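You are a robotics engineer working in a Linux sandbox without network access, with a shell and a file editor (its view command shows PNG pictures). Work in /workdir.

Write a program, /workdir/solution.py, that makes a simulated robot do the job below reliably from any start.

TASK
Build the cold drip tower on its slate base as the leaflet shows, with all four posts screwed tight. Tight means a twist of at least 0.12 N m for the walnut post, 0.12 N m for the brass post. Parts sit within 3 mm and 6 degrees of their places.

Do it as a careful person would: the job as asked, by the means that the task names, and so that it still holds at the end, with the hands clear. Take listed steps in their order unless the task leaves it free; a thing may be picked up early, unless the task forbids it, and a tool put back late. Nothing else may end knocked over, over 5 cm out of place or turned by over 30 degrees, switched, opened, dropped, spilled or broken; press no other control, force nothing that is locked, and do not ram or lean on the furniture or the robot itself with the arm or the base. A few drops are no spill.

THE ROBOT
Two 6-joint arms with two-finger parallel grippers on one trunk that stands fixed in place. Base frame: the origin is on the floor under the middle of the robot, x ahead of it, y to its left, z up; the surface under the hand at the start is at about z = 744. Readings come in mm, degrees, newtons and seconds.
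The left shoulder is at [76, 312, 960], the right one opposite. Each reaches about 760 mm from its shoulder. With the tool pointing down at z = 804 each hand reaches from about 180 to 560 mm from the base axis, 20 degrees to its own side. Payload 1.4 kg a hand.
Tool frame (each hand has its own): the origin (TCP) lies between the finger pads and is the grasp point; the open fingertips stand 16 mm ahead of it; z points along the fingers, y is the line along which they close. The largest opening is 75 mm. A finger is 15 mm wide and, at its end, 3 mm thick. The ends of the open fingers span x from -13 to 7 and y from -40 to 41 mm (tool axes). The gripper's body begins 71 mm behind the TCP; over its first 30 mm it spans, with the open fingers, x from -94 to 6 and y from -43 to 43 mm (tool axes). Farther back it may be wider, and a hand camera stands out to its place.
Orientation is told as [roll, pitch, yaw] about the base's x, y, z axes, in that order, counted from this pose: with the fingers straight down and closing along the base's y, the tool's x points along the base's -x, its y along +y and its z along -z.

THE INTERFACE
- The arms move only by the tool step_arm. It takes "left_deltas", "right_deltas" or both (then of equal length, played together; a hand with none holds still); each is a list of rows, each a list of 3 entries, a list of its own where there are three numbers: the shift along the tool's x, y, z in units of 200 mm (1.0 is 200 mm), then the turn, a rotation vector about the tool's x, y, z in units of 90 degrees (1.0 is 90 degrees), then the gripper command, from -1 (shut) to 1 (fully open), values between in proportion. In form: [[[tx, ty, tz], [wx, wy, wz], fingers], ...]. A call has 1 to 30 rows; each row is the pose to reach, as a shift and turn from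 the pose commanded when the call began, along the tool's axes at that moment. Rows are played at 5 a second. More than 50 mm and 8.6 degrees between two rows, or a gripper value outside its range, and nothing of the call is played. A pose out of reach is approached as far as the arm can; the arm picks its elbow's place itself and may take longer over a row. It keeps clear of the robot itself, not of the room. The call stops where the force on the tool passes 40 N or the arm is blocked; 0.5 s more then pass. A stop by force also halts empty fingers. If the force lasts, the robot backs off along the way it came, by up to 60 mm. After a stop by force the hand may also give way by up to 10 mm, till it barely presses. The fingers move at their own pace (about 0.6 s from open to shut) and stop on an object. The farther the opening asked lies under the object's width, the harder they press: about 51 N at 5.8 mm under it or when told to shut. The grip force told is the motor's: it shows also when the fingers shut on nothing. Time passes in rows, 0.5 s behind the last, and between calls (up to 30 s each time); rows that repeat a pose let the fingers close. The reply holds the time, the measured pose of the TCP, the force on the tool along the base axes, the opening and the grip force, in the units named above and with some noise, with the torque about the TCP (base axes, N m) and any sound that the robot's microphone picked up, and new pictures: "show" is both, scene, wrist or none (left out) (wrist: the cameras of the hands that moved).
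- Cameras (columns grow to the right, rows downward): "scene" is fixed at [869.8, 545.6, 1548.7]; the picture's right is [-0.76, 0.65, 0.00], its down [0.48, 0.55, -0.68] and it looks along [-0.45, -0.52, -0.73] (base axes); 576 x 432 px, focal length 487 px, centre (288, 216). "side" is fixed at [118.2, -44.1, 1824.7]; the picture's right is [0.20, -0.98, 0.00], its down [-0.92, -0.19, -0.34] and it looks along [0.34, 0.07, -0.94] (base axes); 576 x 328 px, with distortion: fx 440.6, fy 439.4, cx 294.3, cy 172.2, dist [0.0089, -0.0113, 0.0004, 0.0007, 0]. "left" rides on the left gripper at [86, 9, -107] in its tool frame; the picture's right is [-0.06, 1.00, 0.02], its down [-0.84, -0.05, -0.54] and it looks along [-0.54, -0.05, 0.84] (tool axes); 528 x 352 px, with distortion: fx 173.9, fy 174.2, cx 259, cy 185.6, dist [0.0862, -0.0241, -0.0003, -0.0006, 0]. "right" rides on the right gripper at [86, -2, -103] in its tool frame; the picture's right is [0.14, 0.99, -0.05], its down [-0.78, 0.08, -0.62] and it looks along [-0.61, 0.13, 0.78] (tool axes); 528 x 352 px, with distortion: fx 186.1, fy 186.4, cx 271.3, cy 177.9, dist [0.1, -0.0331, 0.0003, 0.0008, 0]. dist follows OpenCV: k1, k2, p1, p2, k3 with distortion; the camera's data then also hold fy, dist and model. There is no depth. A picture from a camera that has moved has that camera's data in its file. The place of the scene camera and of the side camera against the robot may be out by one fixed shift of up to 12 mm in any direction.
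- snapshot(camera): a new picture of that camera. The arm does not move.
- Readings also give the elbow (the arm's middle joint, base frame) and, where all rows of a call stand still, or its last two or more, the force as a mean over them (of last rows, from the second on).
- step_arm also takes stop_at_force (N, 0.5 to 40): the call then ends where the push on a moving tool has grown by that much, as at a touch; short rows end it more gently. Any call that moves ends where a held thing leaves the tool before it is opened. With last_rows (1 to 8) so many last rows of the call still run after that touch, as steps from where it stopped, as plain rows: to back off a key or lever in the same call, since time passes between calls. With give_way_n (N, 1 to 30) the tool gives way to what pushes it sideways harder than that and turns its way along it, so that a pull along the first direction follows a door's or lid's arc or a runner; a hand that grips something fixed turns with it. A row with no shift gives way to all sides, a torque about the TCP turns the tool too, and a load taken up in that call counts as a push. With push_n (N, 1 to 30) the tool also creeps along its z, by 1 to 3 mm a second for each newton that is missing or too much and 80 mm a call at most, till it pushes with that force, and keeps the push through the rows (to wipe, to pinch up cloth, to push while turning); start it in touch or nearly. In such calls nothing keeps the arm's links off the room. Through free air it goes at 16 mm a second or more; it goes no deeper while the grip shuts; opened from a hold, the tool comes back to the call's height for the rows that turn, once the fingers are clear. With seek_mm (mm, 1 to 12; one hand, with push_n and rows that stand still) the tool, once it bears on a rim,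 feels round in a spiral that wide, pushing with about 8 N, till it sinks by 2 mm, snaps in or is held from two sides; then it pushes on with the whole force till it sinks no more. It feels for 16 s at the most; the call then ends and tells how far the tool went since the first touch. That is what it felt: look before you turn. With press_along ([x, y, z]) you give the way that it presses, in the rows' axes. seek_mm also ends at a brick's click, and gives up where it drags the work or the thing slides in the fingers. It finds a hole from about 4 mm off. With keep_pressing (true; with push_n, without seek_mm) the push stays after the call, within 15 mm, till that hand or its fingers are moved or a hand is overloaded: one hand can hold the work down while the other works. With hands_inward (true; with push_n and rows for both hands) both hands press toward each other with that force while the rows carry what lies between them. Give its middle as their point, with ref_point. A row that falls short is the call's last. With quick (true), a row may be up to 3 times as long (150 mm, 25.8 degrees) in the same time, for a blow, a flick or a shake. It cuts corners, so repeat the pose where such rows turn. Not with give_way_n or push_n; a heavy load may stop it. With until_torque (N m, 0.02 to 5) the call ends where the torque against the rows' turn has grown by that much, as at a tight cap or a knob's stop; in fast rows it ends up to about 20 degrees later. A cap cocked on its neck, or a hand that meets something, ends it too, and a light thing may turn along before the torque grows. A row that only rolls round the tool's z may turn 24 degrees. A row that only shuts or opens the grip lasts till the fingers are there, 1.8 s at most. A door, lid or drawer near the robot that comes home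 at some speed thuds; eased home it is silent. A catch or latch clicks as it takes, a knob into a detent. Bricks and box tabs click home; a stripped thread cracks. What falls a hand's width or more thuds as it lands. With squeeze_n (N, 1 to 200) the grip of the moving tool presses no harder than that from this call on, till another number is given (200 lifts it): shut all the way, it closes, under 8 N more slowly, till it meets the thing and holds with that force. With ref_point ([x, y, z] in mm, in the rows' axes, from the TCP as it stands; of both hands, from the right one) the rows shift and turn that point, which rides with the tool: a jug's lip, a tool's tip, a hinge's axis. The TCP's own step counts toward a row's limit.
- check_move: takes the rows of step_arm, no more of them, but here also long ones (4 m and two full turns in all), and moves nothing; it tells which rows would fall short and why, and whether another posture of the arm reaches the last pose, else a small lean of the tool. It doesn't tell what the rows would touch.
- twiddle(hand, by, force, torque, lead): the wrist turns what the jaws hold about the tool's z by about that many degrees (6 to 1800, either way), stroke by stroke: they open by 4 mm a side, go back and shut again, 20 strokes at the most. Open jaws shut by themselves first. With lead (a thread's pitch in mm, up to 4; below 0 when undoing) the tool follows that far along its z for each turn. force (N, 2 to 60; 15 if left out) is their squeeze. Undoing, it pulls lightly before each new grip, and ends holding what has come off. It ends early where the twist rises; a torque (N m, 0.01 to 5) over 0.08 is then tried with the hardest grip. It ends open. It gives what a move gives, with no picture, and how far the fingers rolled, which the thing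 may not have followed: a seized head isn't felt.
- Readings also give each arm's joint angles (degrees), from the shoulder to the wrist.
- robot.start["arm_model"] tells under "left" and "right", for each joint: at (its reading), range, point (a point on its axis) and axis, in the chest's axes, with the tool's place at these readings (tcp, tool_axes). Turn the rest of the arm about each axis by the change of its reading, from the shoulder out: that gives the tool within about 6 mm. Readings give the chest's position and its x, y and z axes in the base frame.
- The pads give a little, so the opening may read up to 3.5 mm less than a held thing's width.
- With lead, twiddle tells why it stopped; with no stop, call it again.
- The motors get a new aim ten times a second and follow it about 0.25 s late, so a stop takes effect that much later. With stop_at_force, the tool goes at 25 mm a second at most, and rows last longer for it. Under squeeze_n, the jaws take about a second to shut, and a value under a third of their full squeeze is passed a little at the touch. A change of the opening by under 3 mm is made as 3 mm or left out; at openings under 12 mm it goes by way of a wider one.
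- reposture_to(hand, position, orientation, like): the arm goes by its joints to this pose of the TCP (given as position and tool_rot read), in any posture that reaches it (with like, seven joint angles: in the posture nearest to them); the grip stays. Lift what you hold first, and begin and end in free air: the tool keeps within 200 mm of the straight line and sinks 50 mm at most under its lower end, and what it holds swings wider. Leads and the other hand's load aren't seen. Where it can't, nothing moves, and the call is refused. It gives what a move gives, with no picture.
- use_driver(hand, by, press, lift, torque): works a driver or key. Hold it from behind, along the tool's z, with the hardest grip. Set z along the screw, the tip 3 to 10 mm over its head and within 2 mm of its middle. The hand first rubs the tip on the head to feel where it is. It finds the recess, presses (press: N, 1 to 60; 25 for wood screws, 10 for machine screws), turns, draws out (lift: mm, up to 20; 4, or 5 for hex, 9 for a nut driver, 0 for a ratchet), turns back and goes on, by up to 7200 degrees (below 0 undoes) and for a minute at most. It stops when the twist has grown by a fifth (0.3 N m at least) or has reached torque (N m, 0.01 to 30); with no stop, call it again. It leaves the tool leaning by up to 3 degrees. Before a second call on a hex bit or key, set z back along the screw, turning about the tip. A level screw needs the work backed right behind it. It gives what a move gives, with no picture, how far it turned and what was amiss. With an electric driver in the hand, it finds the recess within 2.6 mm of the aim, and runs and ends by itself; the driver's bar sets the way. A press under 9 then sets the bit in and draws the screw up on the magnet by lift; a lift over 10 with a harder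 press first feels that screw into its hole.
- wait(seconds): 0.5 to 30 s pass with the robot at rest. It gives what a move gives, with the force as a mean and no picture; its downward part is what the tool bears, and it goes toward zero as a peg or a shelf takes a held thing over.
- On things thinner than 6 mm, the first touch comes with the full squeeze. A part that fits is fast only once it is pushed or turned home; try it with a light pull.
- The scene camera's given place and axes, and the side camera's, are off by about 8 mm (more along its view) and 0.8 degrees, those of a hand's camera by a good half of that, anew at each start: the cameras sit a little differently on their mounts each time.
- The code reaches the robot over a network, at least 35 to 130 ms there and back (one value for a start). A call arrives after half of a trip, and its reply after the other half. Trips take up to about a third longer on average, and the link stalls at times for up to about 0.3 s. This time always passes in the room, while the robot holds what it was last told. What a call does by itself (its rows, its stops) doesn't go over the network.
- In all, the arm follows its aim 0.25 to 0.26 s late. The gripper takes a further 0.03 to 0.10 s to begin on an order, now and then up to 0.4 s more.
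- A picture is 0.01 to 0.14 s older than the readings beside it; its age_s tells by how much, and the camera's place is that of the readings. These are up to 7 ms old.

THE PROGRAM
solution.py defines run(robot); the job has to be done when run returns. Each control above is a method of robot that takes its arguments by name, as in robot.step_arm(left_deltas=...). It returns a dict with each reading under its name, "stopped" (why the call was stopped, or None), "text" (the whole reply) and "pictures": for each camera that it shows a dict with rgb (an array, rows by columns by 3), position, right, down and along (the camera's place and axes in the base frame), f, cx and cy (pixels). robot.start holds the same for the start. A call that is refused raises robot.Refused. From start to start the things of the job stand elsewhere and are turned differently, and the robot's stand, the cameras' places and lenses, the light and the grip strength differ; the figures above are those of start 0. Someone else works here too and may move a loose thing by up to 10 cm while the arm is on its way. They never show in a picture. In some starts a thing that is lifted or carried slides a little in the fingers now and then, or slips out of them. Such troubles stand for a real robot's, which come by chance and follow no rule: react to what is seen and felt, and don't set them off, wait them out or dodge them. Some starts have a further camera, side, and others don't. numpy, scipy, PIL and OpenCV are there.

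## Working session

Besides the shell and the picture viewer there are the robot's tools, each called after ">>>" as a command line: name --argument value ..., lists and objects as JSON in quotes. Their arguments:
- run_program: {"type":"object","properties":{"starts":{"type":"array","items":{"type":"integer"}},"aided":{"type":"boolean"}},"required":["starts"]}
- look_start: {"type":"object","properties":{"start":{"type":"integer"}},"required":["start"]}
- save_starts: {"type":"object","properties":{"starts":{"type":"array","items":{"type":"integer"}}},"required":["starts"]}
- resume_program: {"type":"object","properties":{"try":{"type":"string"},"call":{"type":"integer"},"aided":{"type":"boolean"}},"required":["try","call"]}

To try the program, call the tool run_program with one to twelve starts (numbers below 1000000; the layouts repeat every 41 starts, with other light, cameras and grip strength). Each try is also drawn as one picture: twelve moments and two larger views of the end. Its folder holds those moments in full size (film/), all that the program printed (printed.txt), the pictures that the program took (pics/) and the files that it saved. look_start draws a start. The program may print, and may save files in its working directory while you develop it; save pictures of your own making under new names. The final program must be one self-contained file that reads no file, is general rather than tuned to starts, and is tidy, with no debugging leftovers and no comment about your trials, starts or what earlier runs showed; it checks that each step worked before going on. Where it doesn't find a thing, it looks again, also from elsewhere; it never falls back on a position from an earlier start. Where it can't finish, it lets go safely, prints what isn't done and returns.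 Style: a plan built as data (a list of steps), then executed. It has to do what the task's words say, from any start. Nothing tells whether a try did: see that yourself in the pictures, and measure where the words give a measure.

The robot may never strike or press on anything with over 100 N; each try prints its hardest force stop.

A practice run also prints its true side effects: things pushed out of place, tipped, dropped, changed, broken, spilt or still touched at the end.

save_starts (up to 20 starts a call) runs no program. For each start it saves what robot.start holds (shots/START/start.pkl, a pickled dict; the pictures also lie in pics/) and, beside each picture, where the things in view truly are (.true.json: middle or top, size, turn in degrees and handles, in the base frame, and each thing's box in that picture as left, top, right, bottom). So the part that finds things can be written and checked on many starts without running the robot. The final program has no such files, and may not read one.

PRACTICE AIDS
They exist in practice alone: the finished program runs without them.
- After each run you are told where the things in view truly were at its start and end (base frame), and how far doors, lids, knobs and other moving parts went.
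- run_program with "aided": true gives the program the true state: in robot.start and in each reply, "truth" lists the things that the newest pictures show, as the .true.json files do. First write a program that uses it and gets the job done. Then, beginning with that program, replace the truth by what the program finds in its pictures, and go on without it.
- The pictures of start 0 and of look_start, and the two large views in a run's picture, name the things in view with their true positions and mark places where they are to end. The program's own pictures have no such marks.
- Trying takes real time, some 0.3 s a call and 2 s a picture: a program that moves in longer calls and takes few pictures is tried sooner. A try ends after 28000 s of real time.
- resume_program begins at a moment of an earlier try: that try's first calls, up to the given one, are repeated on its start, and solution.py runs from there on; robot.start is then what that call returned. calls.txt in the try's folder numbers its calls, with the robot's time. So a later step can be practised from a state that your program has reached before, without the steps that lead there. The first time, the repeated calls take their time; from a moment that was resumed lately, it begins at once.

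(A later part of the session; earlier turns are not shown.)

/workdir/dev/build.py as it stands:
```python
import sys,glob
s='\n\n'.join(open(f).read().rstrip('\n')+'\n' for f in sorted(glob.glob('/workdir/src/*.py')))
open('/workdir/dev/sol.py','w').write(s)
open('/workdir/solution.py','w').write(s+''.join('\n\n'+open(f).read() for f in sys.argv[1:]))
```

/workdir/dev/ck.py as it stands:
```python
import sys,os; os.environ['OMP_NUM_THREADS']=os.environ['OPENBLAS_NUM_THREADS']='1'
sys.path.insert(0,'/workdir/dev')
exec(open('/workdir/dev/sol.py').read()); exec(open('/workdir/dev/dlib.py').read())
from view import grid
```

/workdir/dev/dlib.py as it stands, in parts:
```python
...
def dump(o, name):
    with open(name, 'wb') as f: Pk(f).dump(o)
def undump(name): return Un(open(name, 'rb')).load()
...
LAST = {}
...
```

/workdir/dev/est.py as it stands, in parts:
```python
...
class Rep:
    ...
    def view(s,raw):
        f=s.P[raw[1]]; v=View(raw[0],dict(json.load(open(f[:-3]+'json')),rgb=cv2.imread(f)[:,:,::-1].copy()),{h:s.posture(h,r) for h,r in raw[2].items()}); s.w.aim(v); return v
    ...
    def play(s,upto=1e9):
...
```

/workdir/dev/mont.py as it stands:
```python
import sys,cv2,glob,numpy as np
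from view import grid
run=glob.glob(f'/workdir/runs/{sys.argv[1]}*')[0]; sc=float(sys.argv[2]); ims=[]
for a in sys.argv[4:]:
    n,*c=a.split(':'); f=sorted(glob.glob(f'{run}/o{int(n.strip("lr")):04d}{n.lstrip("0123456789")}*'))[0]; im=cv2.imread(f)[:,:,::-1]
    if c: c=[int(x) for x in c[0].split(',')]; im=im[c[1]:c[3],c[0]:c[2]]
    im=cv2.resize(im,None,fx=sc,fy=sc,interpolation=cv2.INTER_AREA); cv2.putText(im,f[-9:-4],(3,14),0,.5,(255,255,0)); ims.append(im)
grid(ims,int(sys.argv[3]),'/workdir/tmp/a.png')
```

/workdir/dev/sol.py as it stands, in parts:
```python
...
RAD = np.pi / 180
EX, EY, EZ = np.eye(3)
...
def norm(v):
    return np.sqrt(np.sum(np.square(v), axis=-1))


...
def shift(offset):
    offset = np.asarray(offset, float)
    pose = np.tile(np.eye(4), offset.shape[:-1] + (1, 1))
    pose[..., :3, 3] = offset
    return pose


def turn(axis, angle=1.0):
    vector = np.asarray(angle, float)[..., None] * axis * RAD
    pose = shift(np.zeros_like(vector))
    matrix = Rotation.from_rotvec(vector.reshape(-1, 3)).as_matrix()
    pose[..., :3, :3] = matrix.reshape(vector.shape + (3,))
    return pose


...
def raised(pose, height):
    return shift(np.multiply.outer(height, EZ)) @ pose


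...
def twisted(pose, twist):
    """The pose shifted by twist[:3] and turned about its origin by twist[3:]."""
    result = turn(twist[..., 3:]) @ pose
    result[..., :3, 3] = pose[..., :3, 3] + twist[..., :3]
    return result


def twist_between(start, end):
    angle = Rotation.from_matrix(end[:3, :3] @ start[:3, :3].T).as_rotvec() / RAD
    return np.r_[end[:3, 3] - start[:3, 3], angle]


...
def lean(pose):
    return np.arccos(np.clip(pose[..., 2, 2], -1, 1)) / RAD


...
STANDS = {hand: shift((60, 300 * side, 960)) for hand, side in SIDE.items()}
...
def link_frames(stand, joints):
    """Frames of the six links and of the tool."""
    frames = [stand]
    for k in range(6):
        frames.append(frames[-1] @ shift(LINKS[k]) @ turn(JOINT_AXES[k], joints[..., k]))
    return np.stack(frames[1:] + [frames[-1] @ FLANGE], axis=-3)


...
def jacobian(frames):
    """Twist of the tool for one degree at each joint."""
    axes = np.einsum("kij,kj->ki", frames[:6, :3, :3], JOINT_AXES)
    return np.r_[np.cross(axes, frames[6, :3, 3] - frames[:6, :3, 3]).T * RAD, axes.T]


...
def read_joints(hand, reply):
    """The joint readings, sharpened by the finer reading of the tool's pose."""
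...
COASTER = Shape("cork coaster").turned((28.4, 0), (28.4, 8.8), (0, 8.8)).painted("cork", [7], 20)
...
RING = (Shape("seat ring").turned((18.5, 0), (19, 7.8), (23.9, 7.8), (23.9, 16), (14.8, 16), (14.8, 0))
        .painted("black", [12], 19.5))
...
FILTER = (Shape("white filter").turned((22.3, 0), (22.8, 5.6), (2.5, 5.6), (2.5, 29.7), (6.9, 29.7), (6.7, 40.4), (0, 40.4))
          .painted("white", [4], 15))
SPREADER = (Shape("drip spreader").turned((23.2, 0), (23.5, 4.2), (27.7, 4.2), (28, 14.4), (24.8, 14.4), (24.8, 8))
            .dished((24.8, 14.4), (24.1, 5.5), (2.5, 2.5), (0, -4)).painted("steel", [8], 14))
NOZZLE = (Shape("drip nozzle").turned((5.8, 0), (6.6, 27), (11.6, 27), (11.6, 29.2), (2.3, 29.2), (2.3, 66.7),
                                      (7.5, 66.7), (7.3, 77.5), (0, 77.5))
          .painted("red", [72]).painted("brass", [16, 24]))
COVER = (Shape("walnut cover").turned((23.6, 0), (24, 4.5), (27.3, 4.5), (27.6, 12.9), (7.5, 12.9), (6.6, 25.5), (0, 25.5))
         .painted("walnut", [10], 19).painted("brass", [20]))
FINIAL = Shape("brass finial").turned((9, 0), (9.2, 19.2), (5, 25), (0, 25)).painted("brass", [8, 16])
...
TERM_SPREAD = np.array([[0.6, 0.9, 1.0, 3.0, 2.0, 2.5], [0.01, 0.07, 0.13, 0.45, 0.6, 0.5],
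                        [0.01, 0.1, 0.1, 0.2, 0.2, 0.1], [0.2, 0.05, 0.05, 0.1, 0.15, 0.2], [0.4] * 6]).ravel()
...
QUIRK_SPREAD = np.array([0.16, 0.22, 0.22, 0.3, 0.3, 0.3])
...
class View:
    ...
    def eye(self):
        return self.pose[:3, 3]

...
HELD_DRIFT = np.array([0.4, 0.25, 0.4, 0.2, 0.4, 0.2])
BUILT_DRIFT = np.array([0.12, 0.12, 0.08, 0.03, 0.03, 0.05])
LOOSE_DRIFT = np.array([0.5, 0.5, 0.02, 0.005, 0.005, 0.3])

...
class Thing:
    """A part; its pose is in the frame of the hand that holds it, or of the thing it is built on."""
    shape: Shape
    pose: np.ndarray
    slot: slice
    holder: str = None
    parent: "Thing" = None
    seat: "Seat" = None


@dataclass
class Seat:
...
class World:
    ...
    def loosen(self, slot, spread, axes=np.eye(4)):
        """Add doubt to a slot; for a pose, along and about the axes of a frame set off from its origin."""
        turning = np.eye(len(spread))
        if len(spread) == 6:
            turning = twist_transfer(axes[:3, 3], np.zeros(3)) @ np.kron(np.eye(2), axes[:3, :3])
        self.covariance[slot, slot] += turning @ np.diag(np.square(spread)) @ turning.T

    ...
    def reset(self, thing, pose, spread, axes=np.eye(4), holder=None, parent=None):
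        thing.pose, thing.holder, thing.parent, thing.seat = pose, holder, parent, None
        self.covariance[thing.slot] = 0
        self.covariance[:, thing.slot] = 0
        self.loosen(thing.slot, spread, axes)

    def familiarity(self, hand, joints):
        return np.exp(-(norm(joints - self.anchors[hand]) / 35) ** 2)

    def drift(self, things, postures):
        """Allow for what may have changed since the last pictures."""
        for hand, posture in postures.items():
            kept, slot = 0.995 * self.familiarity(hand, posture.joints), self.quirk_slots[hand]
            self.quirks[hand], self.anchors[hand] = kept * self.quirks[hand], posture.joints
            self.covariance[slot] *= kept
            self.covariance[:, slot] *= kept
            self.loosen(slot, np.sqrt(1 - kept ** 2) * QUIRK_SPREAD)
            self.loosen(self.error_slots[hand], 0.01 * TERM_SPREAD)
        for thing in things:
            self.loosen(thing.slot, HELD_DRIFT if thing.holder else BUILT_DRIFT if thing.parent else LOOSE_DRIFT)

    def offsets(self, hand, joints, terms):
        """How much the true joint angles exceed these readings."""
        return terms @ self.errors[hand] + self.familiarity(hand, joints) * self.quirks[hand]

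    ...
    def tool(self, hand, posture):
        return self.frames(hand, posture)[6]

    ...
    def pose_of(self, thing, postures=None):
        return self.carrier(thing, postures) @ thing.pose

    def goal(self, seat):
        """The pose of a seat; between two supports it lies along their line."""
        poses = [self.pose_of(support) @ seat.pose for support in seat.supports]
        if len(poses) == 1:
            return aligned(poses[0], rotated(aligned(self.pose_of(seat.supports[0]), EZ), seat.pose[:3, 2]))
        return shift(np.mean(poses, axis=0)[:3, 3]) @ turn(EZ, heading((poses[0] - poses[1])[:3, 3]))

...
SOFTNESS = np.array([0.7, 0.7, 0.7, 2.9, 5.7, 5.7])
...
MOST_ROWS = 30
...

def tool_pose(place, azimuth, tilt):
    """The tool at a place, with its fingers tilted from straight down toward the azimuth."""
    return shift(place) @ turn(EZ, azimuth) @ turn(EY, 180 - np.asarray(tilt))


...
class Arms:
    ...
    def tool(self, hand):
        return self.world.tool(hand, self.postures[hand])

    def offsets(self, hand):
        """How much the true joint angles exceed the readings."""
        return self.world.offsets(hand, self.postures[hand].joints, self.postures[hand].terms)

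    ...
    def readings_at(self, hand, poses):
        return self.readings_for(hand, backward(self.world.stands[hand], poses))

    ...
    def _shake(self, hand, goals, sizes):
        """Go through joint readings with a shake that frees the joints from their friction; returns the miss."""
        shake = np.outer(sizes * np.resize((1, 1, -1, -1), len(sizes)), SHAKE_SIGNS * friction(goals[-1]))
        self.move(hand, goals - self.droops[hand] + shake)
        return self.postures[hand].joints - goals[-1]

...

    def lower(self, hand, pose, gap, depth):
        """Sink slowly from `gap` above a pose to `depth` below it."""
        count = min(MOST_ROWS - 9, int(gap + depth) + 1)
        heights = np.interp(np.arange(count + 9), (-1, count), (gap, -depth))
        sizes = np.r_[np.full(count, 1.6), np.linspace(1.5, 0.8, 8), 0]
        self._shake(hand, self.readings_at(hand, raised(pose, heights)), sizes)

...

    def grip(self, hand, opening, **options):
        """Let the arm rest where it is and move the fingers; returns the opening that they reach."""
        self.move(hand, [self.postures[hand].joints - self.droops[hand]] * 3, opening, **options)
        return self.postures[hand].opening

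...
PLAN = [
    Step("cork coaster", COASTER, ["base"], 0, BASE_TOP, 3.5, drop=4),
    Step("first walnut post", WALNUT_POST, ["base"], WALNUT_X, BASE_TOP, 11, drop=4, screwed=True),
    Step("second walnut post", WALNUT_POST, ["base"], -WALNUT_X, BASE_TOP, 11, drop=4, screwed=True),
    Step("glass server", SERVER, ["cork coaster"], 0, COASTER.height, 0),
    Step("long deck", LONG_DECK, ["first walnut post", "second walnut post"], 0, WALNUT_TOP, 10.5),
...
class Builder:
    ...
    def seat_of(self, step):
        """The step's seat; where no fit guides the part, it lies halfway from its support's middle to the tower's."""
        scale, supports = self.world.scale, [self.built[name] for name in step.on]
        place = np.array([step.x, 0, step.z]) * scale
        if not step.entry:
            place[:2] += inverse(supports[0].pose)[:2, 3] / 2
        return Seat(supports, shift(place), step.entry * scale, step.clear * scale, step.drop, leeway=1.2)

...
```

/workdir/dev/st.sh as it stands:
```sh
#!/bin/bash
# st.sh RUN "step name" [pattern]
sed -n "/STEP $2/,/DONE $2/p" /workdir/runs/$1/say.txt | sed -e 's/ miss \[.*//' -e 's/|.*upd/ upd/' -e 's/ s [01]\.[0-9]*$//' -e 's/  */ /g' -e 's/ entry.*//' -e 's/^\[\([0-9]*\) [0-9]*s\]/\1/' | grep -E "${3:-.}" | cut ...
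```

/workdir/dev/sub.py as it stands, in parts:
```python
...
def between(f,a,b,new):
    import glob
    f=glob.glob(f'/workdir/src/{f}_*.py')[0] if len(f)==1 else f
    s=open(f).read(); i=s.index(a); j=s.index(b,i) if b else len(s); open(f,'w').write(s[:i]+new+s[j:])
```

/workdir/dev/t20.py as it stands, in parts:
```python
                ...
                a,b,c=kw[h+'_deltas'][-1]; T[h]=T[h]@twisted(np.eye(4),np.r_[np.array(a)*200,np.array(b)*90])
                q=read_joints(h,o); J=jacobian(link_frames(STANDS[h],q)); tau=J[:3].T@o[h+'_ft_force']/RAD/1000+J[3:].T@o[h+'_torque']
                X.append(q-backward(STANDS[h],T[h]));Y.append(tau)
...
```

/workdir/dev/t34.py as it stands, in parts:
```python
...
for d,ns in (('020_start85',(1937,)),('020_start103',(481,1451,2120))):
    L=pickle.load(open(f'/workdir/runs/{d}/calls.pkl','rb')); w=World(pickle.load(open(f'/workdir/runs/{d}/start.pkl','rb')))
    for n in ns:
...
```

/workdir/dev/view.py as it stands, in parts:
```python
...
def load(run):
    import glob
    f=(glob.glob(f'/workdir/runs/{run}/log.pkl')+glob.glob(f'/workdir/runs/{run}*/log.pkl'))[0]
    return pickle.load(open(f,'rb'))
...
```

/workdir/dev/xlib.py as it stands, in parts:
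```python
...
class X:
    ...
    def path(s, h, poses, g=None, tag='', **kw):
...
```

```bash
cd /workdir/dev && cat > t37.py <<'E'
from ck import *
for s,h,ns in ((101,'left',(1317,1321,1367,1371,1375,1379,1383,1387)),(85,'right',(1460,1464,1468,1472,1476,1480,1484,1488)),(108,'right',(1398,1402,1406,1410))):
    L=pickle.load(open(f'/workdir/runs/020_start{s}/calls.pkl','rb'))
    for n in ns:
        o=L[n-1][2]; T=[x[2].get('truth') for x in L[n:n+2] if x[2].get('truth')]; T={t['name'][:5]:t for tt in T for t in tt}
        q=read_joints(h,o); rise=jacobian(link_frames(STANDS[h],q))[2]/RAD/1000
        print(s,n,o[h+'_ft_force'],o[h+'_torque'],'rel',np.subtract(T['white']['centre'],T['amber']['centre']),T['white'].get('tilt'),T['amber'].get('tilt'),T['white']['size'],T['amber']['size'],'mm/N',round(1000*RAD*SOFTNESS@rise**2,2))
E
python3 t37.py
```

```text
101 1317 [0.1, -0.5, 0.2] [-0.03, -0.01, -0.01] rel [-1.  0. 59.] 1 0 [46.0, 46.0, 42.0] [55.0, 55.0, 67.0] mm/N 4.18
101 1321 [-6.8, 4.2, -4.8] [-0.05, -0.05, 0.02] rel [ 0.  0. 52.] 0 0 [46.0, 46.0, 42.0] [55.0, 55.0, 67.0] mm/N 4.23
101 1367 [-1.0, 2.0, 1.8] [-0.03, 0.0, 0.01] rel [ 0.  0. 44.] 2 0 [46.0, 46.0, 42.0] [55.0, 55.0, 67.0] mm/N 4.33
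101 1371 [-4.1, 2.6, 0.9] [0.02, -0.02, -0.01] rel [ 0. -1. 41.] 2 1 [46.0, 46.0, 42.0] [55.0, 55.0, 67.0] mm/N 4.41
101 1375 [0.5, 0.5, 1.8] [0.02, 0.0, -0.02] rel [ 0.  0. 36.] 2 2 [46.0, 46.0, 42.0] [55.0, 55.0, 67.0] mm/N 4.43
101 1379 [-3.8, 2.8, 1.8] [0.01, 0.01, 0.02] rel [ 0.  0. 34.] 2 1 [46.0, 46.0, 42.0] [55.0, 55.0, 67.0] mm/N 4.43
101 1383 [-2.8, 0.5, 2.4] [0.08, 0.03, 0.01] rel [ 0.  0. 30.] 2 1 [46.0, 46.0, 42.0] [55.0, 55.0, 67.0] mm/N 4.41
101 1387 [1.0, -1.6, 4.3] [0.05, 0.01, 0.02] rel [ 0.  1. 25.] 2 1 [46.0, 46.0, 42.0] [55.0, 55.0, 67.0] mm/N 4.41
85 1460 [1.1, 0.2, -1.7] [-0.05, 0.01, -0.05] rel [-1.  0. 50.] 2 4 [47.0, 47.0, 43.0] [56.0, 56.0, 68.0] mm/N 4.11
85 1464 [0.3, 0.6, -0.4] [0.04, -0.01, -0.02] rel [ 1. -1. 49.] 1 0 [47.0, 47.0, 43.0] [56.0, 56.0, 68.0] mm/N 4.24
85 1468 [1.7, 0.8, 2.7] [-0.02, 0.0, -0.03] rel [ 0.  0. 39.] 2 1 [47.0, 47.0, 43.0] [56.0, 56.0, 68.0] mm/N 4.37
85 1472 [-1.2, -0.6, 0.4] [0.0, -0.02, 0.0] rel [ 0.  0. 30.] 2 0 [47.0, 47.0, 43.0] [56.0, 56.0, 68.0] mm/N 4.36
85 1476 [0.4, 0.8, 1.1] [0.0, -0.02, 0.01] rel [ 0. -1. 19.] 2 0 [47.0, 47.0, 43.0] [56.0, 56.0, 68.0] mm/N 4.35
85 1480 [2.0, 2.3, 3.6] [-0.04, 0.11, -0.01] rel [ 0.  0. 10.] 1 0 [47.0, 47.0, 43.0] [56.0, 56.0, 68.0] mm/N 4.34
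85 1484 [0.9, 1.6, 2.4] [-0.05, 0.03, 0.04] rel [-1.  0.  8.] 1 0 [47.0, 47.0, 43.0] [56.0, 56.0, 68.0] mm/N 4.35
85 1488 [-2.1, -1.5, 1.8] [-0.02, 0.2, 0.0] rel [0. 0. 6.] 0 0 [47.0, 47.0, 43.0] [56.0, 56.0, 68.0] mm/N 4.36
108 1398 [-1.4, -1.5, -2.3] [0.0, -0.01, 0.02] rel [-1.  0. 63.] 1 0 [47.0, 47.0, 43.0] [57.0, 57.0, 69.0] mm/N 3.84
108 1402 [-1.8, -0.8, -2.1] [0.0, -0.02, 0.01] rel [-1.  0. 49.] 1 0 [47.0, 47.0, 43.0] [57.0, 57.0, 69.0] mm/N 3.86
108 1406 [-1.6, -1.0, -1.9] [0.01, 0.0, -0.01] rel [-1.  0. 25.] 1 0 [47.0, 47.0, 43.0] [57.0, 57.0, 69.0] mm/N 3.87
108 1410 [0.0, 0.1, 1.1] [0.01, -0.02, 0.0] rel [0. 1. 6.] 0 0 [47.0, 47.0, 43.0] [57.0, 57.0, 69.0] mm/N 3.9
```

```bash
cd /workdir && cat > /tmp/ed1.py <<'E'
import sys; sys.path.insert(0,'/workdir/dev'); from sub import *
between('e','    def lower(self','    def grip(',
'''    def lower(self, hand, pose, gap, depth, load=0.0):
        """Sink slowly from `gap` above a pose to `depth` below it; returns the load that the arm then bears down with."""
        count = min(MOST_ROWS - 9, int(gap + depth + load / 2) + 1)
        heights = np.interp(np.arange(count + 9), (-1, count), (gap, -depth))
        goals = self.readings_at(hand, raised(pose, heights))
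        self._shake(hand, goals + bearing(goals[0], np.interp(np.arange(count + 9), (-1, 4), (0, load))),
                    np.r_[np.full(count, 1.6), np.linspace(1.5, 0.8, 8), 0])
        return load + depth + (self.tool(hand) - pose)[2, 3]

    def feel(self, hand, pose, gap, depth, radius):
        """The same, but at the pose the hand feels round in a circle with a light load."""
        rows = np.arange(MOST_ROWS)
        heights = np.interp(rows, (-1, 4, 19, 23), (gap, -1.5, -1.5, -depth))
        circle = turn(EZ, 52 * rows)[:, :3, 0] * np.interp(rows, (5, 12, 19, 22), (0, radius, radius, 0))[:, None]
        goals = self.readings_at(hand, shift(circle) @ raised(pose, heights))
        self._shake(hand, goals + bearing(goals[5], np.interp(rows, (4, 7, 19, 23), (0, 4, 4, 0))),
                    np.interp(rows, (21, 28, 29), (1.6, 0.8, 0)))

''')
sub('e','def tool_pose(','''def bearing(joints, loads):
    """What the commands need more to bear straight down with these loads, told in mm of the arm's give."""
    rise = jacobian(link_frames(np.eye(4), joints))[2]
    return -np.outer(loads, SOFTNESS * rise / (SOFTNESS @ rise ** 2))


def tool_pose(''')
E
python3 /tmp/ed1.py; dev/st.sh 020_start101 "cork coaster" 'obs|MISFIT|FAIL|EXAM|SEEK|feel|lower'; dev/st.sh 020_start85 "first finial" 'obs|MISFIT|FAIL|EXAM|SEEK|feel|lower|plan' | tail -62 | sed 's/brass_//g' | head -45
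```

```text
85 obs r cork_coaster=0.94 upd [ 0. -0.4 0.3 -0. -0. 0. ]
90 obs r cork_coaster=0.77 upd [ 0.2 -0. 0.1 0. 0. -0. ]
95 obs r cork_coaster=0.84 upd [ 0.3 0.1 0.3 -0. 0. -0. ]
104 obs r cork_coaster=0.92 upd [ 0.7 -0.1 -0.2 -0.4 0.4 -0. ]
107 obs r cork_coaster=0.95 slate_base=0.96 upd [-1.3 0.2 1.8 0.3 -1.8 0. ]
110 obs r cork_coaster=0.92 slate_base=0.94 upd [-0.1 0.1 0.2 0.3 -0.5 0. ]
113 obs r cork_coaster=0.91 slate_base=0.97 upd [-0.1 0. 0.1 0.1 -0.5 0. ]
113 MISFIT cork_coaster held [-1.3 0.6 8.1] askew 0.6
115 lower r 1.5 0 [ 1.6 -0.7 2.4 0.2 -0.2 -0.1] 57.1
116 obs r cork_coaster=0.88 slate_base=0.95 upd [ 0.9 0.1 -0.9 -0.2 0.2 -0. ]
116 MISFIT cork_coaster held [ 1.2 -0.7 1.6] askew 0.3
121 obs r cork_coaster=0.96 upd [ 1.8 -1. 5.4 0.8 0.9 0. ]
121 MISFIT cork_coaster free [ 1.1 -1.8 6.2] askew 1.3
121 EXAMINE cork_coaster
127 obs lr cork_coaster=0.70 slate_base=0.59 upd [-2.5 -3. -4.7 -1.1 -1.2 -0.4]
127 MISFIT cork_coaster free [-2.6 -3.2 1.4] askew 0.4
127 FAILED the cork coaster does not sit in its place in carry_out>bring
134 obs r cork_coaster=0.83 upd [ 0.5 3. -0. 1.1 -0.2 2.3]
134 MISFIT cork_coaster free [-0.7 -0.7 1.3] askew 1.0
1976 FAILED a move of the right arm is out of reach in carry_out>bring>put>arrive>go>travel>move>_rows
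1976 plan finial [513. 269. 749.] lean 0 left tilt 48 grip 0 merit -40.9 RELAY
1976 plan finial [436. -78. 988.] lean 2 left tilt 78 grip 0 merit -20.4 
1983 obs l finial=0.90 upd [-0. -0.2 -0.1 -0.4 -0.3 0. ]
1983 plan finial [436. -79. 988.] lean 3 left tilt 66 grip 0 merit -18.9 
1988 obs l finial=0.68 upd [ 0. 0.2 0.1 -0.2 -0.1 -0. ]
1993 obs l finial=0.85 upd [ 0. 0.2 0.1 0. 0.1 -0. ]
2006 obs l finial=0.78 upd [-0.2 0.4 2.7 -0.1 0.4 0.3]
2009 obs r post=0.53 upd [ 0.4 -0.2 0.3 0.1 0.1 -0. ]
2013 obs lr finial=0.73 post=0.48 upd [ 2. -0.1 -4.5 -0.1 3.4 0.4]
2017 obs lr finial=0.77 post=0.47 upd [-0.8 -0.1 -0.1 0. 0.2 0.1]
2023 obs lr finial=0.61 post=0.67 upd [-0.4 -0.1 -0.3 -0. 1.7 0.1]
2025 obs lr finial=0.61 post=0.65 upd [ 0. -0.1 -0.1 0. 0.4 -0. ]
2025 MISFIT finial held [ 1.1 0.8 15.4] askew 2.3
2027 feel l 6 1.0 [-0.1 1.7 -1. 0.1 0.1 0.3] 18.4
2029 obs lr finial=0.56 post=0.58 upd [-0.4 0.1 0.2 -0.1 1.1 0.2]
2029 MISFIT finial held [-0.2 1.9 4.2] askew 1.3
2031 lower l 6.2 0 [ 0.1 0.9 7. -0.6 -0.5 -0.4] 18.4
2033 obs lr finial=0.60 post=0.72 upd [ 1. -0.7 3.2 0.1 -7.5 1.1]
2033 MISFIT finial held [-0.3 -1.5 2.4] askew 8.4
2035 lower l 5.4 0 [-0.8 -0.4 5.4 -0.6 -0.4 -0.5] 18.4
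2037 obs lr finial=0.53 post=0.75 upd [ 0.2 0.6 -1.6 -0.1 -0.6 0.2]
2037 MISFIT finial held [-0.5 2.2 2.7] askew 1.5
2039 lower l 5.7 0 [ 0.6 1.4 5.4 -0.6 -0.5 -0.2] 18.4
2041 obs lr finial=0.57 post=0.76 upd [-0.1 0.2 -0.2 0. -0.8 -0. ]
2041 MISFIT finial held [-0.3 2.8 2.4] askew 1.7
2043 lower l 6.4 0 [-0.3 -1.9 6.5 -1.1 -0.5 -0.7] 18.4
2045 obs lr finial=0.61 post=0.71 upd [-0.1 0.1 -0.3 0.1 -0.3 -0.2]
2045 MISFIT finial held [-0.1 2. 2.7] askew 3.6
2047 lower l 8.7 0 [ 1. -2.5 8.1 -1.1 -1. -0.5] 18.4
2049 obs lr finial=0.61 post=0.79 upd [-0.4 -0.1 -2.1 -0.3 14.9 -1.4]
2049 MISFIT finial held [-0.2 0.9 2.5] askew 13.4
2051 lower l 11.5 0 [-0.6 -1.8 12.6 -0.9 -1.6 -0.3] 18.4
2053 obs lr finial=0.42 post=0.79 upd [ 0.1 0. -0.2 -0. -0.2 -0.1]
2053 MISFIT finial held [ 1. -3.2 6.3] askew 3.0
2059 obs lr finial=0.61 upd [ 0.7 6.1 -1.1 -1.1 -1. -0. ]
2059 MISFIT finial free [-0.3 6.1 1.9] askew 1.7
2059 EXAMINE finial
2065 obs lr finial=0.83 post=0.41 upd [-2.1 4. -2.4 -2.3 0.1 -0. ]
2065 MISFIT finial free [-3. 9.7 -0.4] askew 3.7
2065 FAILED the first finial does not sit in its place in carry_out>bring
2065 plan finial [513. 269. 749.] lean 0 left tilt 48 grip 0 merit -44.0 RELAY
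2065 plan finial [536. -60. 984.] lean 4 left tilt 78 grip 0 merit -33.0 
2070 obs l finial=0.87 upd [-1.4 -4.2 0.4 2.6 -0.5 5.1]
2070 plan finial [535. -63. 984.] lean 2 left tilt 78 grip 1 merit -40.5 
```

```bash
cd /workdir && python3 dev/mont.py 020_start85 .5 2 2017l 2017r 2059l 2059r 2065l 2065r
```

```text
(no output)
```

View /workdir/tmp/a.png

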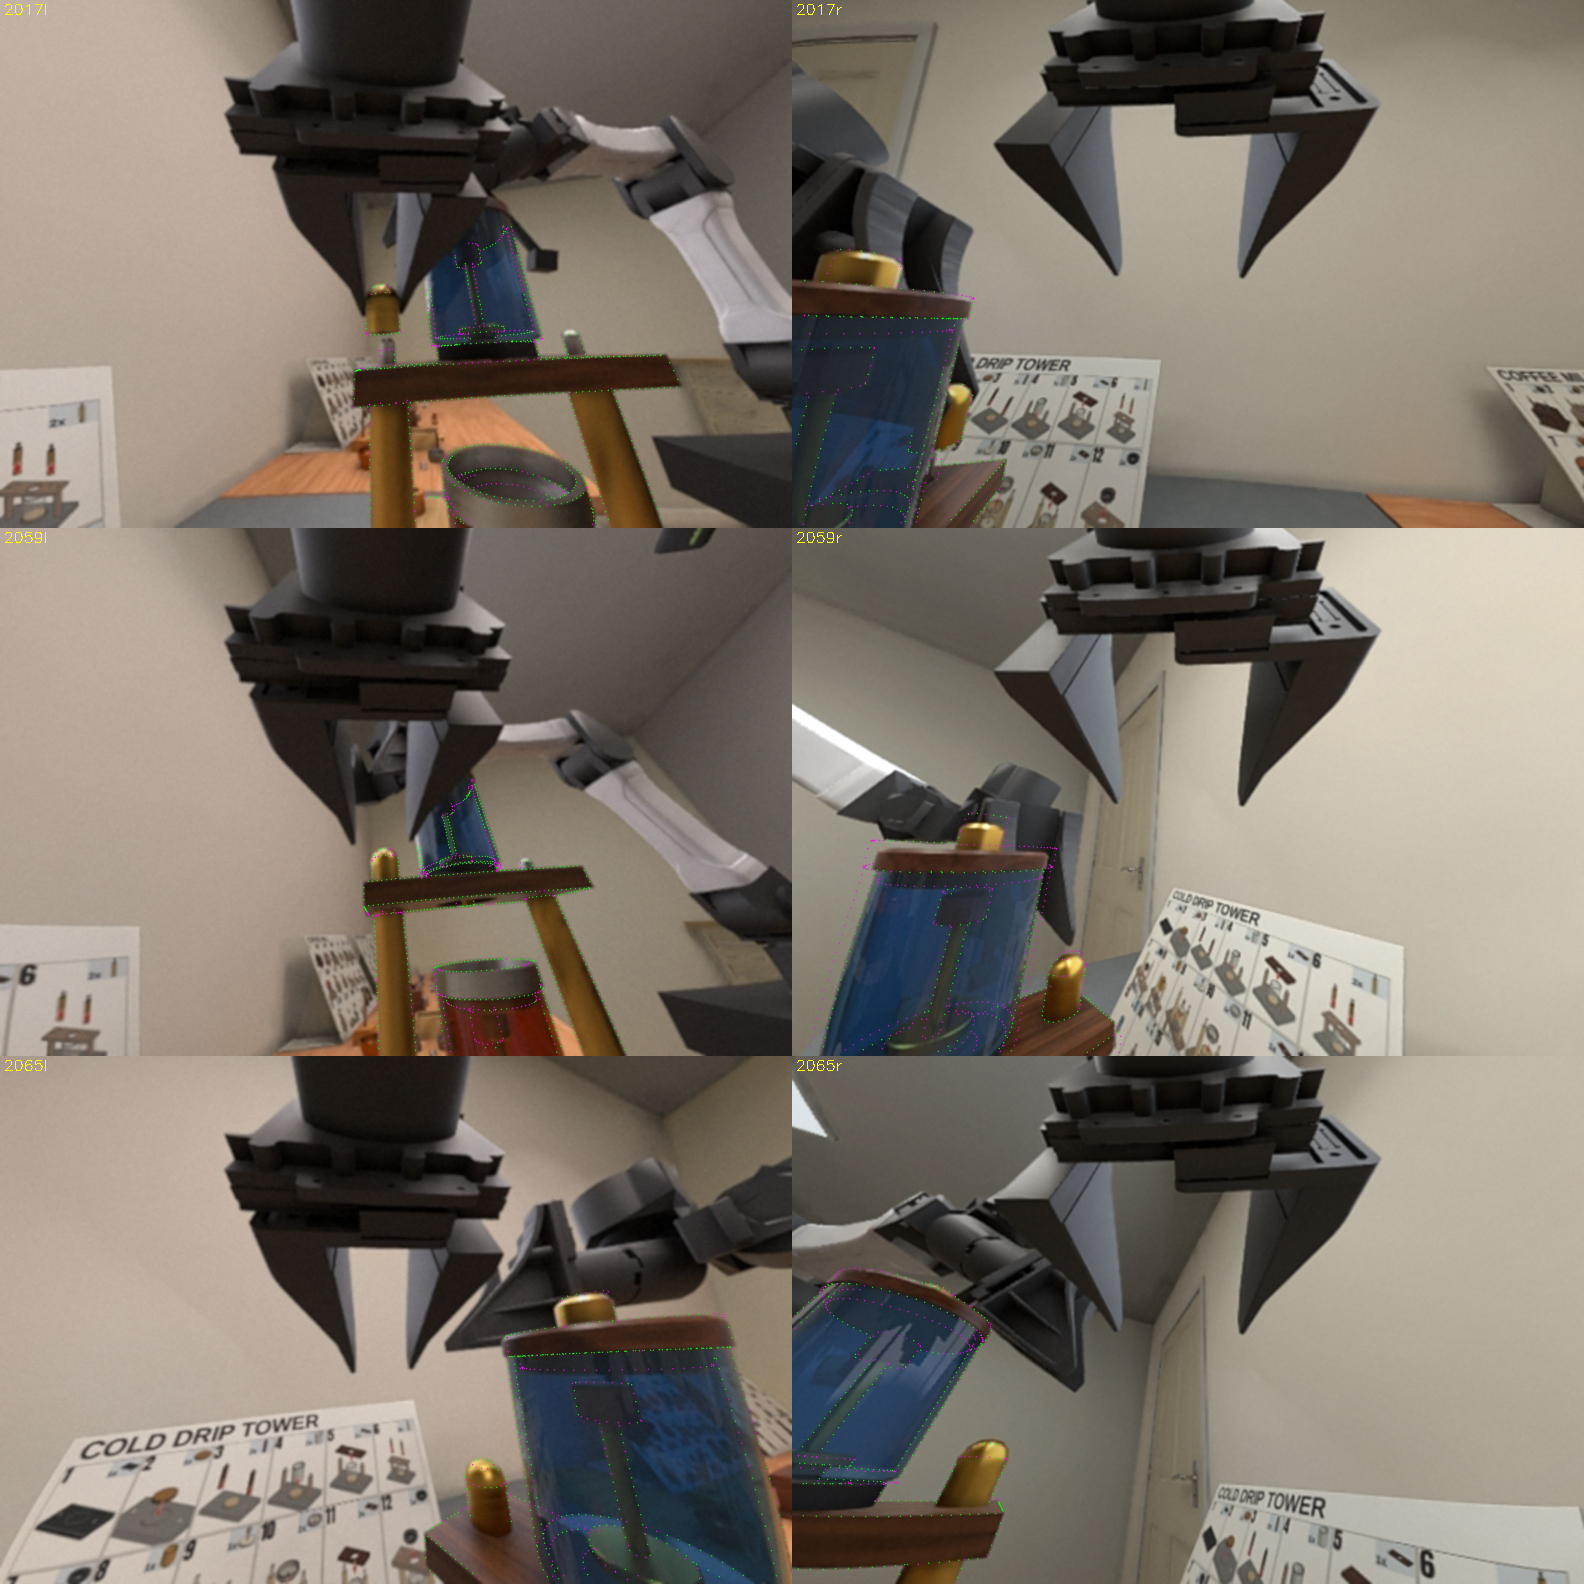

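```bash
cd /workdir && python3 dev/mont.py 020_start85 1.6 4 2065l:860,780,1080,1000 2065r:260,730,480,950 2059r:430,820,650,1040 2017l:650,540,870,760; cat dev/t30.py dev/t31.py
```

```text
"""collect glass frames with true poses"""
from est import *
import copy as _c
run=sys.argv[1]; R=Rep(run,fresh='fresh' in sys.argv); got=[]
for n,V,wanted,r,old,truth in R.play(int(sys.argv[2])):
    w=R.w; T={x['name']:x for x in truth or []}
    for shape in (SERVER,AMBER_GLASS):
        x=T.get(TN.get(shape.name,shape.name)); b=T.get('slate tower base')
        if not x or not b or x['tilt']>2 or norm(np.subtract(x['centre'],b['centre'])[:2])>30: continue
        p=w.base.pose[:3,3]+np.r_[np.subtract(x['centre'],b['centre'])[:2],x['foot_top_z'][0]-b['foot_top_z'][0]]
        for s in LAST['S'].get(w.base,[]):
            if s.support>.68 and s.trust.sum()>30 and norm(s.view.eye-p)<230:
                v=_c.deepcopy(s.view); v.smooth=None; got.append((shape.name,n,w.scale,shift(p),[v]))
print(run,[(g[0][0],g[1]) for g in got]); dump(got,f'/workdir/tmp/glass_{run}.pkl')
"""mean edge strength of circles (r,z) in the glass frame"""
from ck import *
G=sum([undump(f) for f in glob.glob('/workdir/tmp/glass_*.pkl')],[])
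rs=np.arange(0,34,.25); zs=np.arange(-8,78,.25); a=np.arange(0,360,8)*RAD; ims=[]
for name in ('glass server','amber glass'):
    acc=np.zeros((len(zs),len(rs))); cnt=acc+1e-6
    for nm_,n,s,pose,V in [g for g in G if g[0]==name]:
        for v in V:
            im=cv2.GaussianBlur(v.rgb.astype(np.float32),(0,0),.5); v.smooth=im
            R_,Z,A=np.meshgrid(rs,zs,a); P=np.stack([R_*np.cos(A),R_*np.sin(A),Z],-1).reshape(-1,3)*s; T=np.stack([-np.sin(A),np.cos(A),0*A],-1).reshape(-1,3)
            p,ok=v.sees(placed(pose,P)); t=unit(v.project(placed(pose,P+.1*T))[0]-p)[:,::-1]*(1,-1)
            f=lambda q:v.colours(q.reshape(len(zs),-1,2)).reshape(-1,3)
            g=norm(f(p+.5*t)-f(p-.5*t))**2; h=norm(f(p+.5*t[:,::-1]*(1,-1))-f(p-.5*t[:,::-1]*(1,-1)))**2; g=(g-h)/(g+h+9)
            acc+=(g*ok).reshape(A.shape).sum(-1); cnt+=ok.reshape(A.shape).sum(-1)
    m=cv2.resize(cv2.applyColorMap(np.clip(acc/cnt*500,0,255).astype(np.uint8),cv2.COLORMAP_INFERNO),None,fx=3,fy=3)[::-1].copy()
    for r in range(0,34,5): cv2.putText(m,str(r),(r*12-5,1020),0,.4,(255,255,255)); m[::6,r*12+1]=255
    for z in range(0,78,5): y=len(m)-2-(z+8)*12; cv2.putText(m,str(z),(2,y),0,.4,(255,255,255)); m[y,::6]=255
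    ims.append(m)
cv2.imwrite('/workdir/tmp/a.png',np.hstack(ims))
```

View /workdir/tmp/a.png

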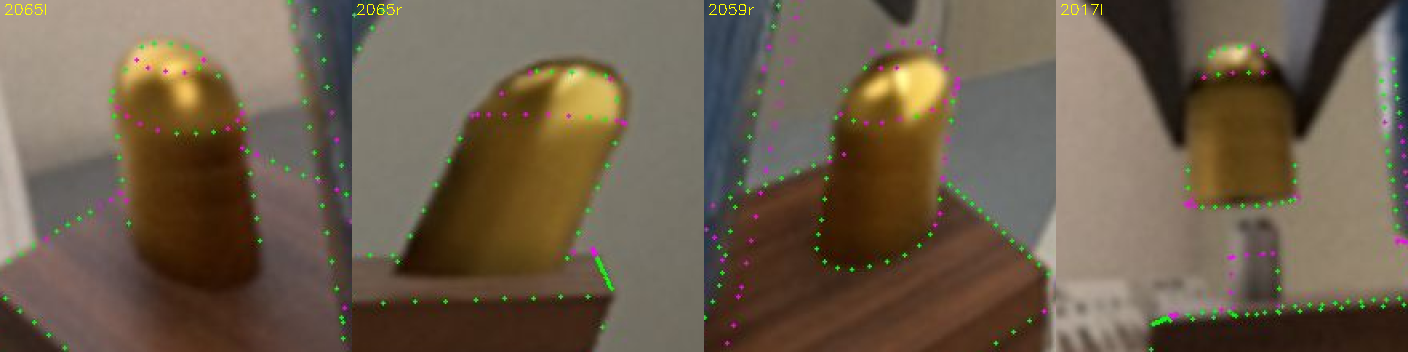

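```bash
cd /workdir/dev && cat > t38.py <<'E'
from ck import *
for d in sys.argv[1:]:
    b=undump(sorted(glob.glob(f'/workdir/runs/{d}/c????.pkl'))[-1]); print(d,round(b.world.scale,3))
    for s in PLAN:
        if s.name in b.built:
            t=b.built[s.name]; g=b.world.goal(b.seat_of(s)); p=b.world.pose_of(t); print(f'   {s.name[:14]:14}',(p-g)[:3,3].round(1),round(lean(p),1),end='\n' if PLAN.index(s)%3==2 else '')
    print()
L=pickle.load(open(f'/workdir/runs/{d}/calls.pkl','rb')); print({x['name']:x['size'] for _,_,o in L for x in o.get('truth') or [] if x['tilt']==0})
E
python3 t38.py 020_start85 020_start103 020_start69 020_start108
```

```text
Traceback (most recent call last):
  File "/workdir/dev/t38.py", line 3, in <module>
    b=undump(sorted(glob.glob(f'/workdir/runs/{d}/c????.pkl'))[-1]); print(d,round(b.world.scale,3))
                                                                                   ^^^^^^^
AttributeError: 'list' object has no attribute 'world'
```

```bash
cd /workdir/dev && sed -i 's/c????.pkl/c[0-9]???.pkl/' t38.py && python3 t38.py 020_start85 020_start103 020_start69 020_start108
```

```text
020_start85 1.028
   cork coaster   [ 0.7 -1.3 -0. ] 0.7   first walnut p [0.3 0.4 0.1] 0.2   second walnut  [-1.4  0.2 -1. ] 0.6
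   glass server   [-1.9  0.5  2. ] 0.5   long deck      [ 1.1 -0.7  0.4] 0.4   first brass po [ 0.8 -0.8 -0.4] 0.4
   second brass p [-0.5 -0.3 -0.6] 0.5   lower seat rin [ 2.7  0.  -1.9] 1.1   amber glass    [-1.8 -1.5  1.1] 0.5
   white filter   [ 4.8 -1.4 -1.3] 0.5   drip spreader  [-0.4  0.1 -0.4] 0.7   short deck     [0.5 0.7 0.7] 0.3
   upper seat rin [-0.6  0.5 -1.8] 1.0   blue glass     [ 0.  -0.7  0.7] 0.5   drip nozzle    [-0.2 -0.5  2.8] 0.8
   walnut cover   [ 0.6 -2.2 -0.3] 0.6   first finial   [-0.   0.   0.1] 0.0
020_start103 0.95
   cork coaster   [-0.8  0.1  0.5] 0.5   first walnut p [-0.   0.3 -0. ] 0.4   second walnut  [ 0.9 -0.1  0.3] 0.2
   glass server   [-2.9 -1.2 -0.1] 4.5   long deck      [0.1 0.7 0.4] 0.2   first brass po [ 0.6 -1.1  0.1] 0.1
   second brass p [-0.   0.3  0.3] 0.5   lower seat rin [-1.1  0.5 -0.7] 0.9   amber glass    [1.8 0.7 1.5] 1.1
   white filter   [ 0.  -0.6  0.3] 1.0   drip spreader  [ 0.9 -2.3 -2.1] 0.4   short deck     [-0.8  0.9  0.6] 0.4
   upper seat rin [-0.9 -1.1 -0.1] 0.3   blue glass     [ 0.5 -1.   0.4] 0.2   drip nozzle    [ 0.4 -0.7  2.1] 0.8
   walnut cover   [ 0.6 -0.8  1. ] 0.6   first finial   [ 0. -0.  0.] 0.0
020_start69 0.939
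   cork coaster   [ 0.9  0.6 -0.2] 0.5   first walnut p [-0.2  0.1  1.5] 0.4   second walnut  [0.4 0.  0.8] 0.2
   glass server   [0.5 1.1 2. ] 0.2   long deck      [-0.4 -0.6  0.6] 0.1   first brass po [ 0.4 -0.8  0. ] 0.4
   second brass p [ 0.5 -0.4  0.7] 0.4   lower seat rin [-1.   0.5 -1.4] 0.3   amber glass    [ 0.  -1.7  1.5] 0.5
   white filter   [ 0.3 -0.7  1.5] 0.4   drip spreader  [ 0.6 -0.6 -0.7] 0.6   short deck     [-0.6 -0.7  0.1] 0.5
   upper seat rin [0.5 1.8 0.2] 1.1   blue glass     [-1.2 -1.2 -0.2] 0.6   drip nozzle    [ 0.2 -0.3  2.5] 0.6
   walnut cover   [-0.5  0.2 -0.3] 0.7   first finial   [-0.  0. -0.] 0.0
020_start108 1.046
   cork coaster   [-0.2 -1.  -0.7] 0.8   first walnut p [ 0.3  1.  -0.1] 0.1   second walnut  [ 1.1  1.2 -0.9] 0.1
   glass server   [-3.  -0.5 -0.4] 2.2   long deck      [0.3 0.9 1.6] 0.5   first brass po [1.4 1.7 0.9] 0.3
   second brass p [ 0.2  1.1 -0.5] 0.5   lower seat rin [ 1.9 -0.2 -0.9] 0.5   amber glass    [-2.2 -0.3  0.8] 0.5
   white filter   [ 0.   1.5 -0.1] 0.1   drip spreader  [-0.1 -0.5 -1. ] 0.2   short deck     [-0.  -1.4  0.5] 0.4
   upper seat rin [-0.3  0.9 -0.2] 0.6   blue glass     [-0.9 -1.5 -0.3] 0.5   drip nozzle    [ 0.3 -0.2  2.4] 0.6
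   walnut cover   [-1.1  0.2 -0.4] 0.8   first finial   [-0.  0. -0.] 0.0
{'slate tower base': [199.0, 126.0, 33.0], 'cork coaster': [60.0, 60.0, 9.0], 'glass server': [59.0, 57.0, 74.0], 'long deck': [178.0, 61.0, 24.0], 'short deck': [134.0, 61.0, 13.0], 'black seat ring': [50.0, 50.0, 17.0], 'brass finial': [20.0, 20.0, 27.0], 'amber grounds glass': [57.0, 57.0, 69.0], 'white filter': [47.0, 47.0, 43.0], 'drip spreader': [59.0, 59.0, 16.0], 'blue water glass': [57.0, 57.0, 84.0], 'drip nozzle': [25.0, 25.0, 82.0], 'walnut cover': [58.0, 58.0, 27.0], 'walnut post': [21.0, 21.0, 113.0]}
```

```bash
cd /workdir/dev && cat > t39.py <<'E'
"""true final places relative to the base"""
import pickle,sys,glob,numpy as np
np.set_printoptions(precision=1,suppress=True,linewidth=200)
R={}
for d in sorted(sum([glob.glob(f'/workdir/runs/{a}') for a in sys.argv[1:]],[])):
    L=pickle.load(open(d+'/calls.pkl','rb')); T={x['name']:x for _,_,o in L for x in o.get('truth') or []}; b=T['slate tower base']; s=b['size'][0]/189.1
    for k,x in T.items(): R.setdefault(k,[]).append(np.r_[(np.array(x['foot_top_z'])-b['foot_top_z'][0])/s,np.array(x['size'])/s,np.hypot(*np.subtract(x['centre'],b['centre'])[:2])])
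for k,v in R.items(): v=np.array(v); print(f'{k:22}',v.mean(0)[:5],v[:,5])
E
python3 t39.py 020_start85 020_start103 020_start69 020_start108; python3 - <<'E'
exec(open('/workdir/dev/sol.py').read())
z={'base':0}
for s in PLAN: z[s.name]=z[s.on[0]]+s.z; print(s.name,round(z[s.name],1),round(z[s.name]+s.shape.height,1),end='; ')
E
```

```text
slate tower base       [  0.   31.2 189.1 119.4  31. ] [0. 0. 0. 0.]
cork coaster           [20.  29.2 56.7 56.7  9. ] [0.  0.  1.4 1. ]
glass server           [29.2 98.9 55.7 54.5 69.9] [1.  1.  1.4 1. ]
long deck              [115.9 139.1 169.1  57.7  23. ] [1. 0. 0. 0.]
short deck             [227.8 239.8 127.4  57.7  11.7] [1.4 1.  0.  0. ]
black seat ring        [120.1 135.9  48.   48.   16. ] [1.4 1.  1.4 0. ]
brass finial           [239.8 265.3  19.   19.   25.5] [48.1 52.2 47.4 51.8]
amber grounds glass    [122.1 187.3  53.7  53.7  65.7] [1.4 2.2 1.4 1. ]
white filter           [140.4 181.9  45.   45.   41. ] [1.4 1.  1.4 1. ]
drip spreader          [181.9 196.8  55.7  55.7  15. ] [1.  3.2 2.2 1. ]
blue water glass       [233.6 313.3  53.7  53.7  79.7] [2.8 2.  2.  1.4]
drip nozzle            [225.8 303.5  23.2  23.2  77.7] [2.8 2.2 2.  1.4]
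walnut cover           [307.2 333.2  54.7  54.7  26. ] [3.2 2.  2.  1.4]
walnut post            [ 20.2 127.4  20.   20.  106.9] [69.1 75.6 67.6 74.3]
cork coaster 19.8 28.6; first walnut post 19.8 126.8; second walnut post 19.8 126.8; glass server 28.6 98.4; long deck 115.8 138.5; first brass post 127.8 250.8; second brass post 127.8 250.8; lower seat ring 120.0 136.0; amber glass 122.2 187.9; white filter 139.7 180.1; drip spreader 183.7 198.1; short deck 227.8 239.8; upper seat ring 232.0 248.0; blue glass 234.2 313.9; drip nozzle 224.7 302.2; walnut cover 309.4 334.9; first finial 239.8 264.8; second finial 239.8 264.8; 
```

```bash
cd /workdir && cat > /tmp/ed1.py <<'E'
import sys; sys.path.insert(0,'/workdir/dev'); from sub import *
sub('c','BUILT_DRIFT = np.array([0.12, 0.12, 0.08, 0.03, 0.03, 0.05])\n','')
sub('c','''    """A part; its pose is in the frame of the hand that holds it, or of the thing it is built on."""
''','''    """A part; its pose is in the frame of the hand that holds it, or of the thing it is built on.

    It has a seat while it is not yet known to sit there; once built in, it keeps within its play about its home.
    """
''')
sub('c','''    seat: "Seat" = None
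''','''    seat: "Seat" = None
    home: np.ndarray = None
    play: np.ndarray = None
''')
sub('c','''        thing.pose, thing.holder, thing.parent, thing.seat = pose, holder, parent, None
''','''        thing.pose, thing.holder, thing.parent, thing.seat = pose, holder, parent, None
        thing.home, thing.play = pose, np.array(spread)
''')
between('c','    def drift(self','    def offsets(','''    def _fade(self, slot, kept, spread):
        self.covariance[slot] *= kept
        self.covariance[:, slot] *= kept
        self.loosen(slot, np.sqrt(1 - kept ** 2) * spread)

    def drift(self, things, postures):
        """Allow for what may have changed since the last pictures."""
        for hand, posture in postures.items():
            kept = 0.995 * self.familiarity(hand, posture.joints)
            self.quirks[hand], self.anchors[hand] = kept * self.quirks[hand], posture.joints
            self._fade(self.quirk_slots[hand], kept, QUIRK_SPREAD)
            self.loosen(self.error_slots[hand], 0.01 * TERM_SPREAD)
        for thing in things:
            if thing.parent and not thing.seat:
                thing.pose = twisted(thing.home, 0.96 * twist_between(thing.home, thing.pose))
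                self._fade(thing.slot, 0.96, thing.play)
            else:
                self.loosen(thing.slot, HELD_DRIFT if thing.holder else LOOSE_DRIFT)

''')
E
python3 /tmp/ed1.py; python3 dev/build.py dev/dlib.py dev/evt.py; cd dev; cat > t40.py <<'E'
"""collect frames of round parts with tracked poses"""
from est import *
import copy as _c
run=sys.argv[1]; R=Rep(run); got=[]
for n,V,wanted,r,old,truth in R.play(9999):
    t=wanted[0]; w=R.w
    if t.shape in (SPREADER,COVER,NOZZLE,FINIAL,FILTER,RING,COASTER) and r.get(t,0)>.6 and sum(g[0]==t.shape.name for g in got)<26:
        for s in LAST['S'].get(t,[]):
            p=w.pose_of(t,V[0].postures)
            if s.support>.55 and norm(s.view.eye-p[:3,3])<215:
                v=_c.deepcopy(s.view); v.smooth=None; got.append((t.shape.name,n,w.scale,p,[v],s.support,t.holder==v.hand))
print(run,len(got)); dump(got,f'/workdir/tmp/round_{run}.pkl')
E
time (echo 020_start85 020_start103 020_start108 020_start69 | xargs -n1 -P2 python3 t40.py)
```

```text
020_start103 103
020_start85 118
020_start108 93
020_start69 99
real	2m46.704s
user	4m37.478s
sys	0m2.784s
```

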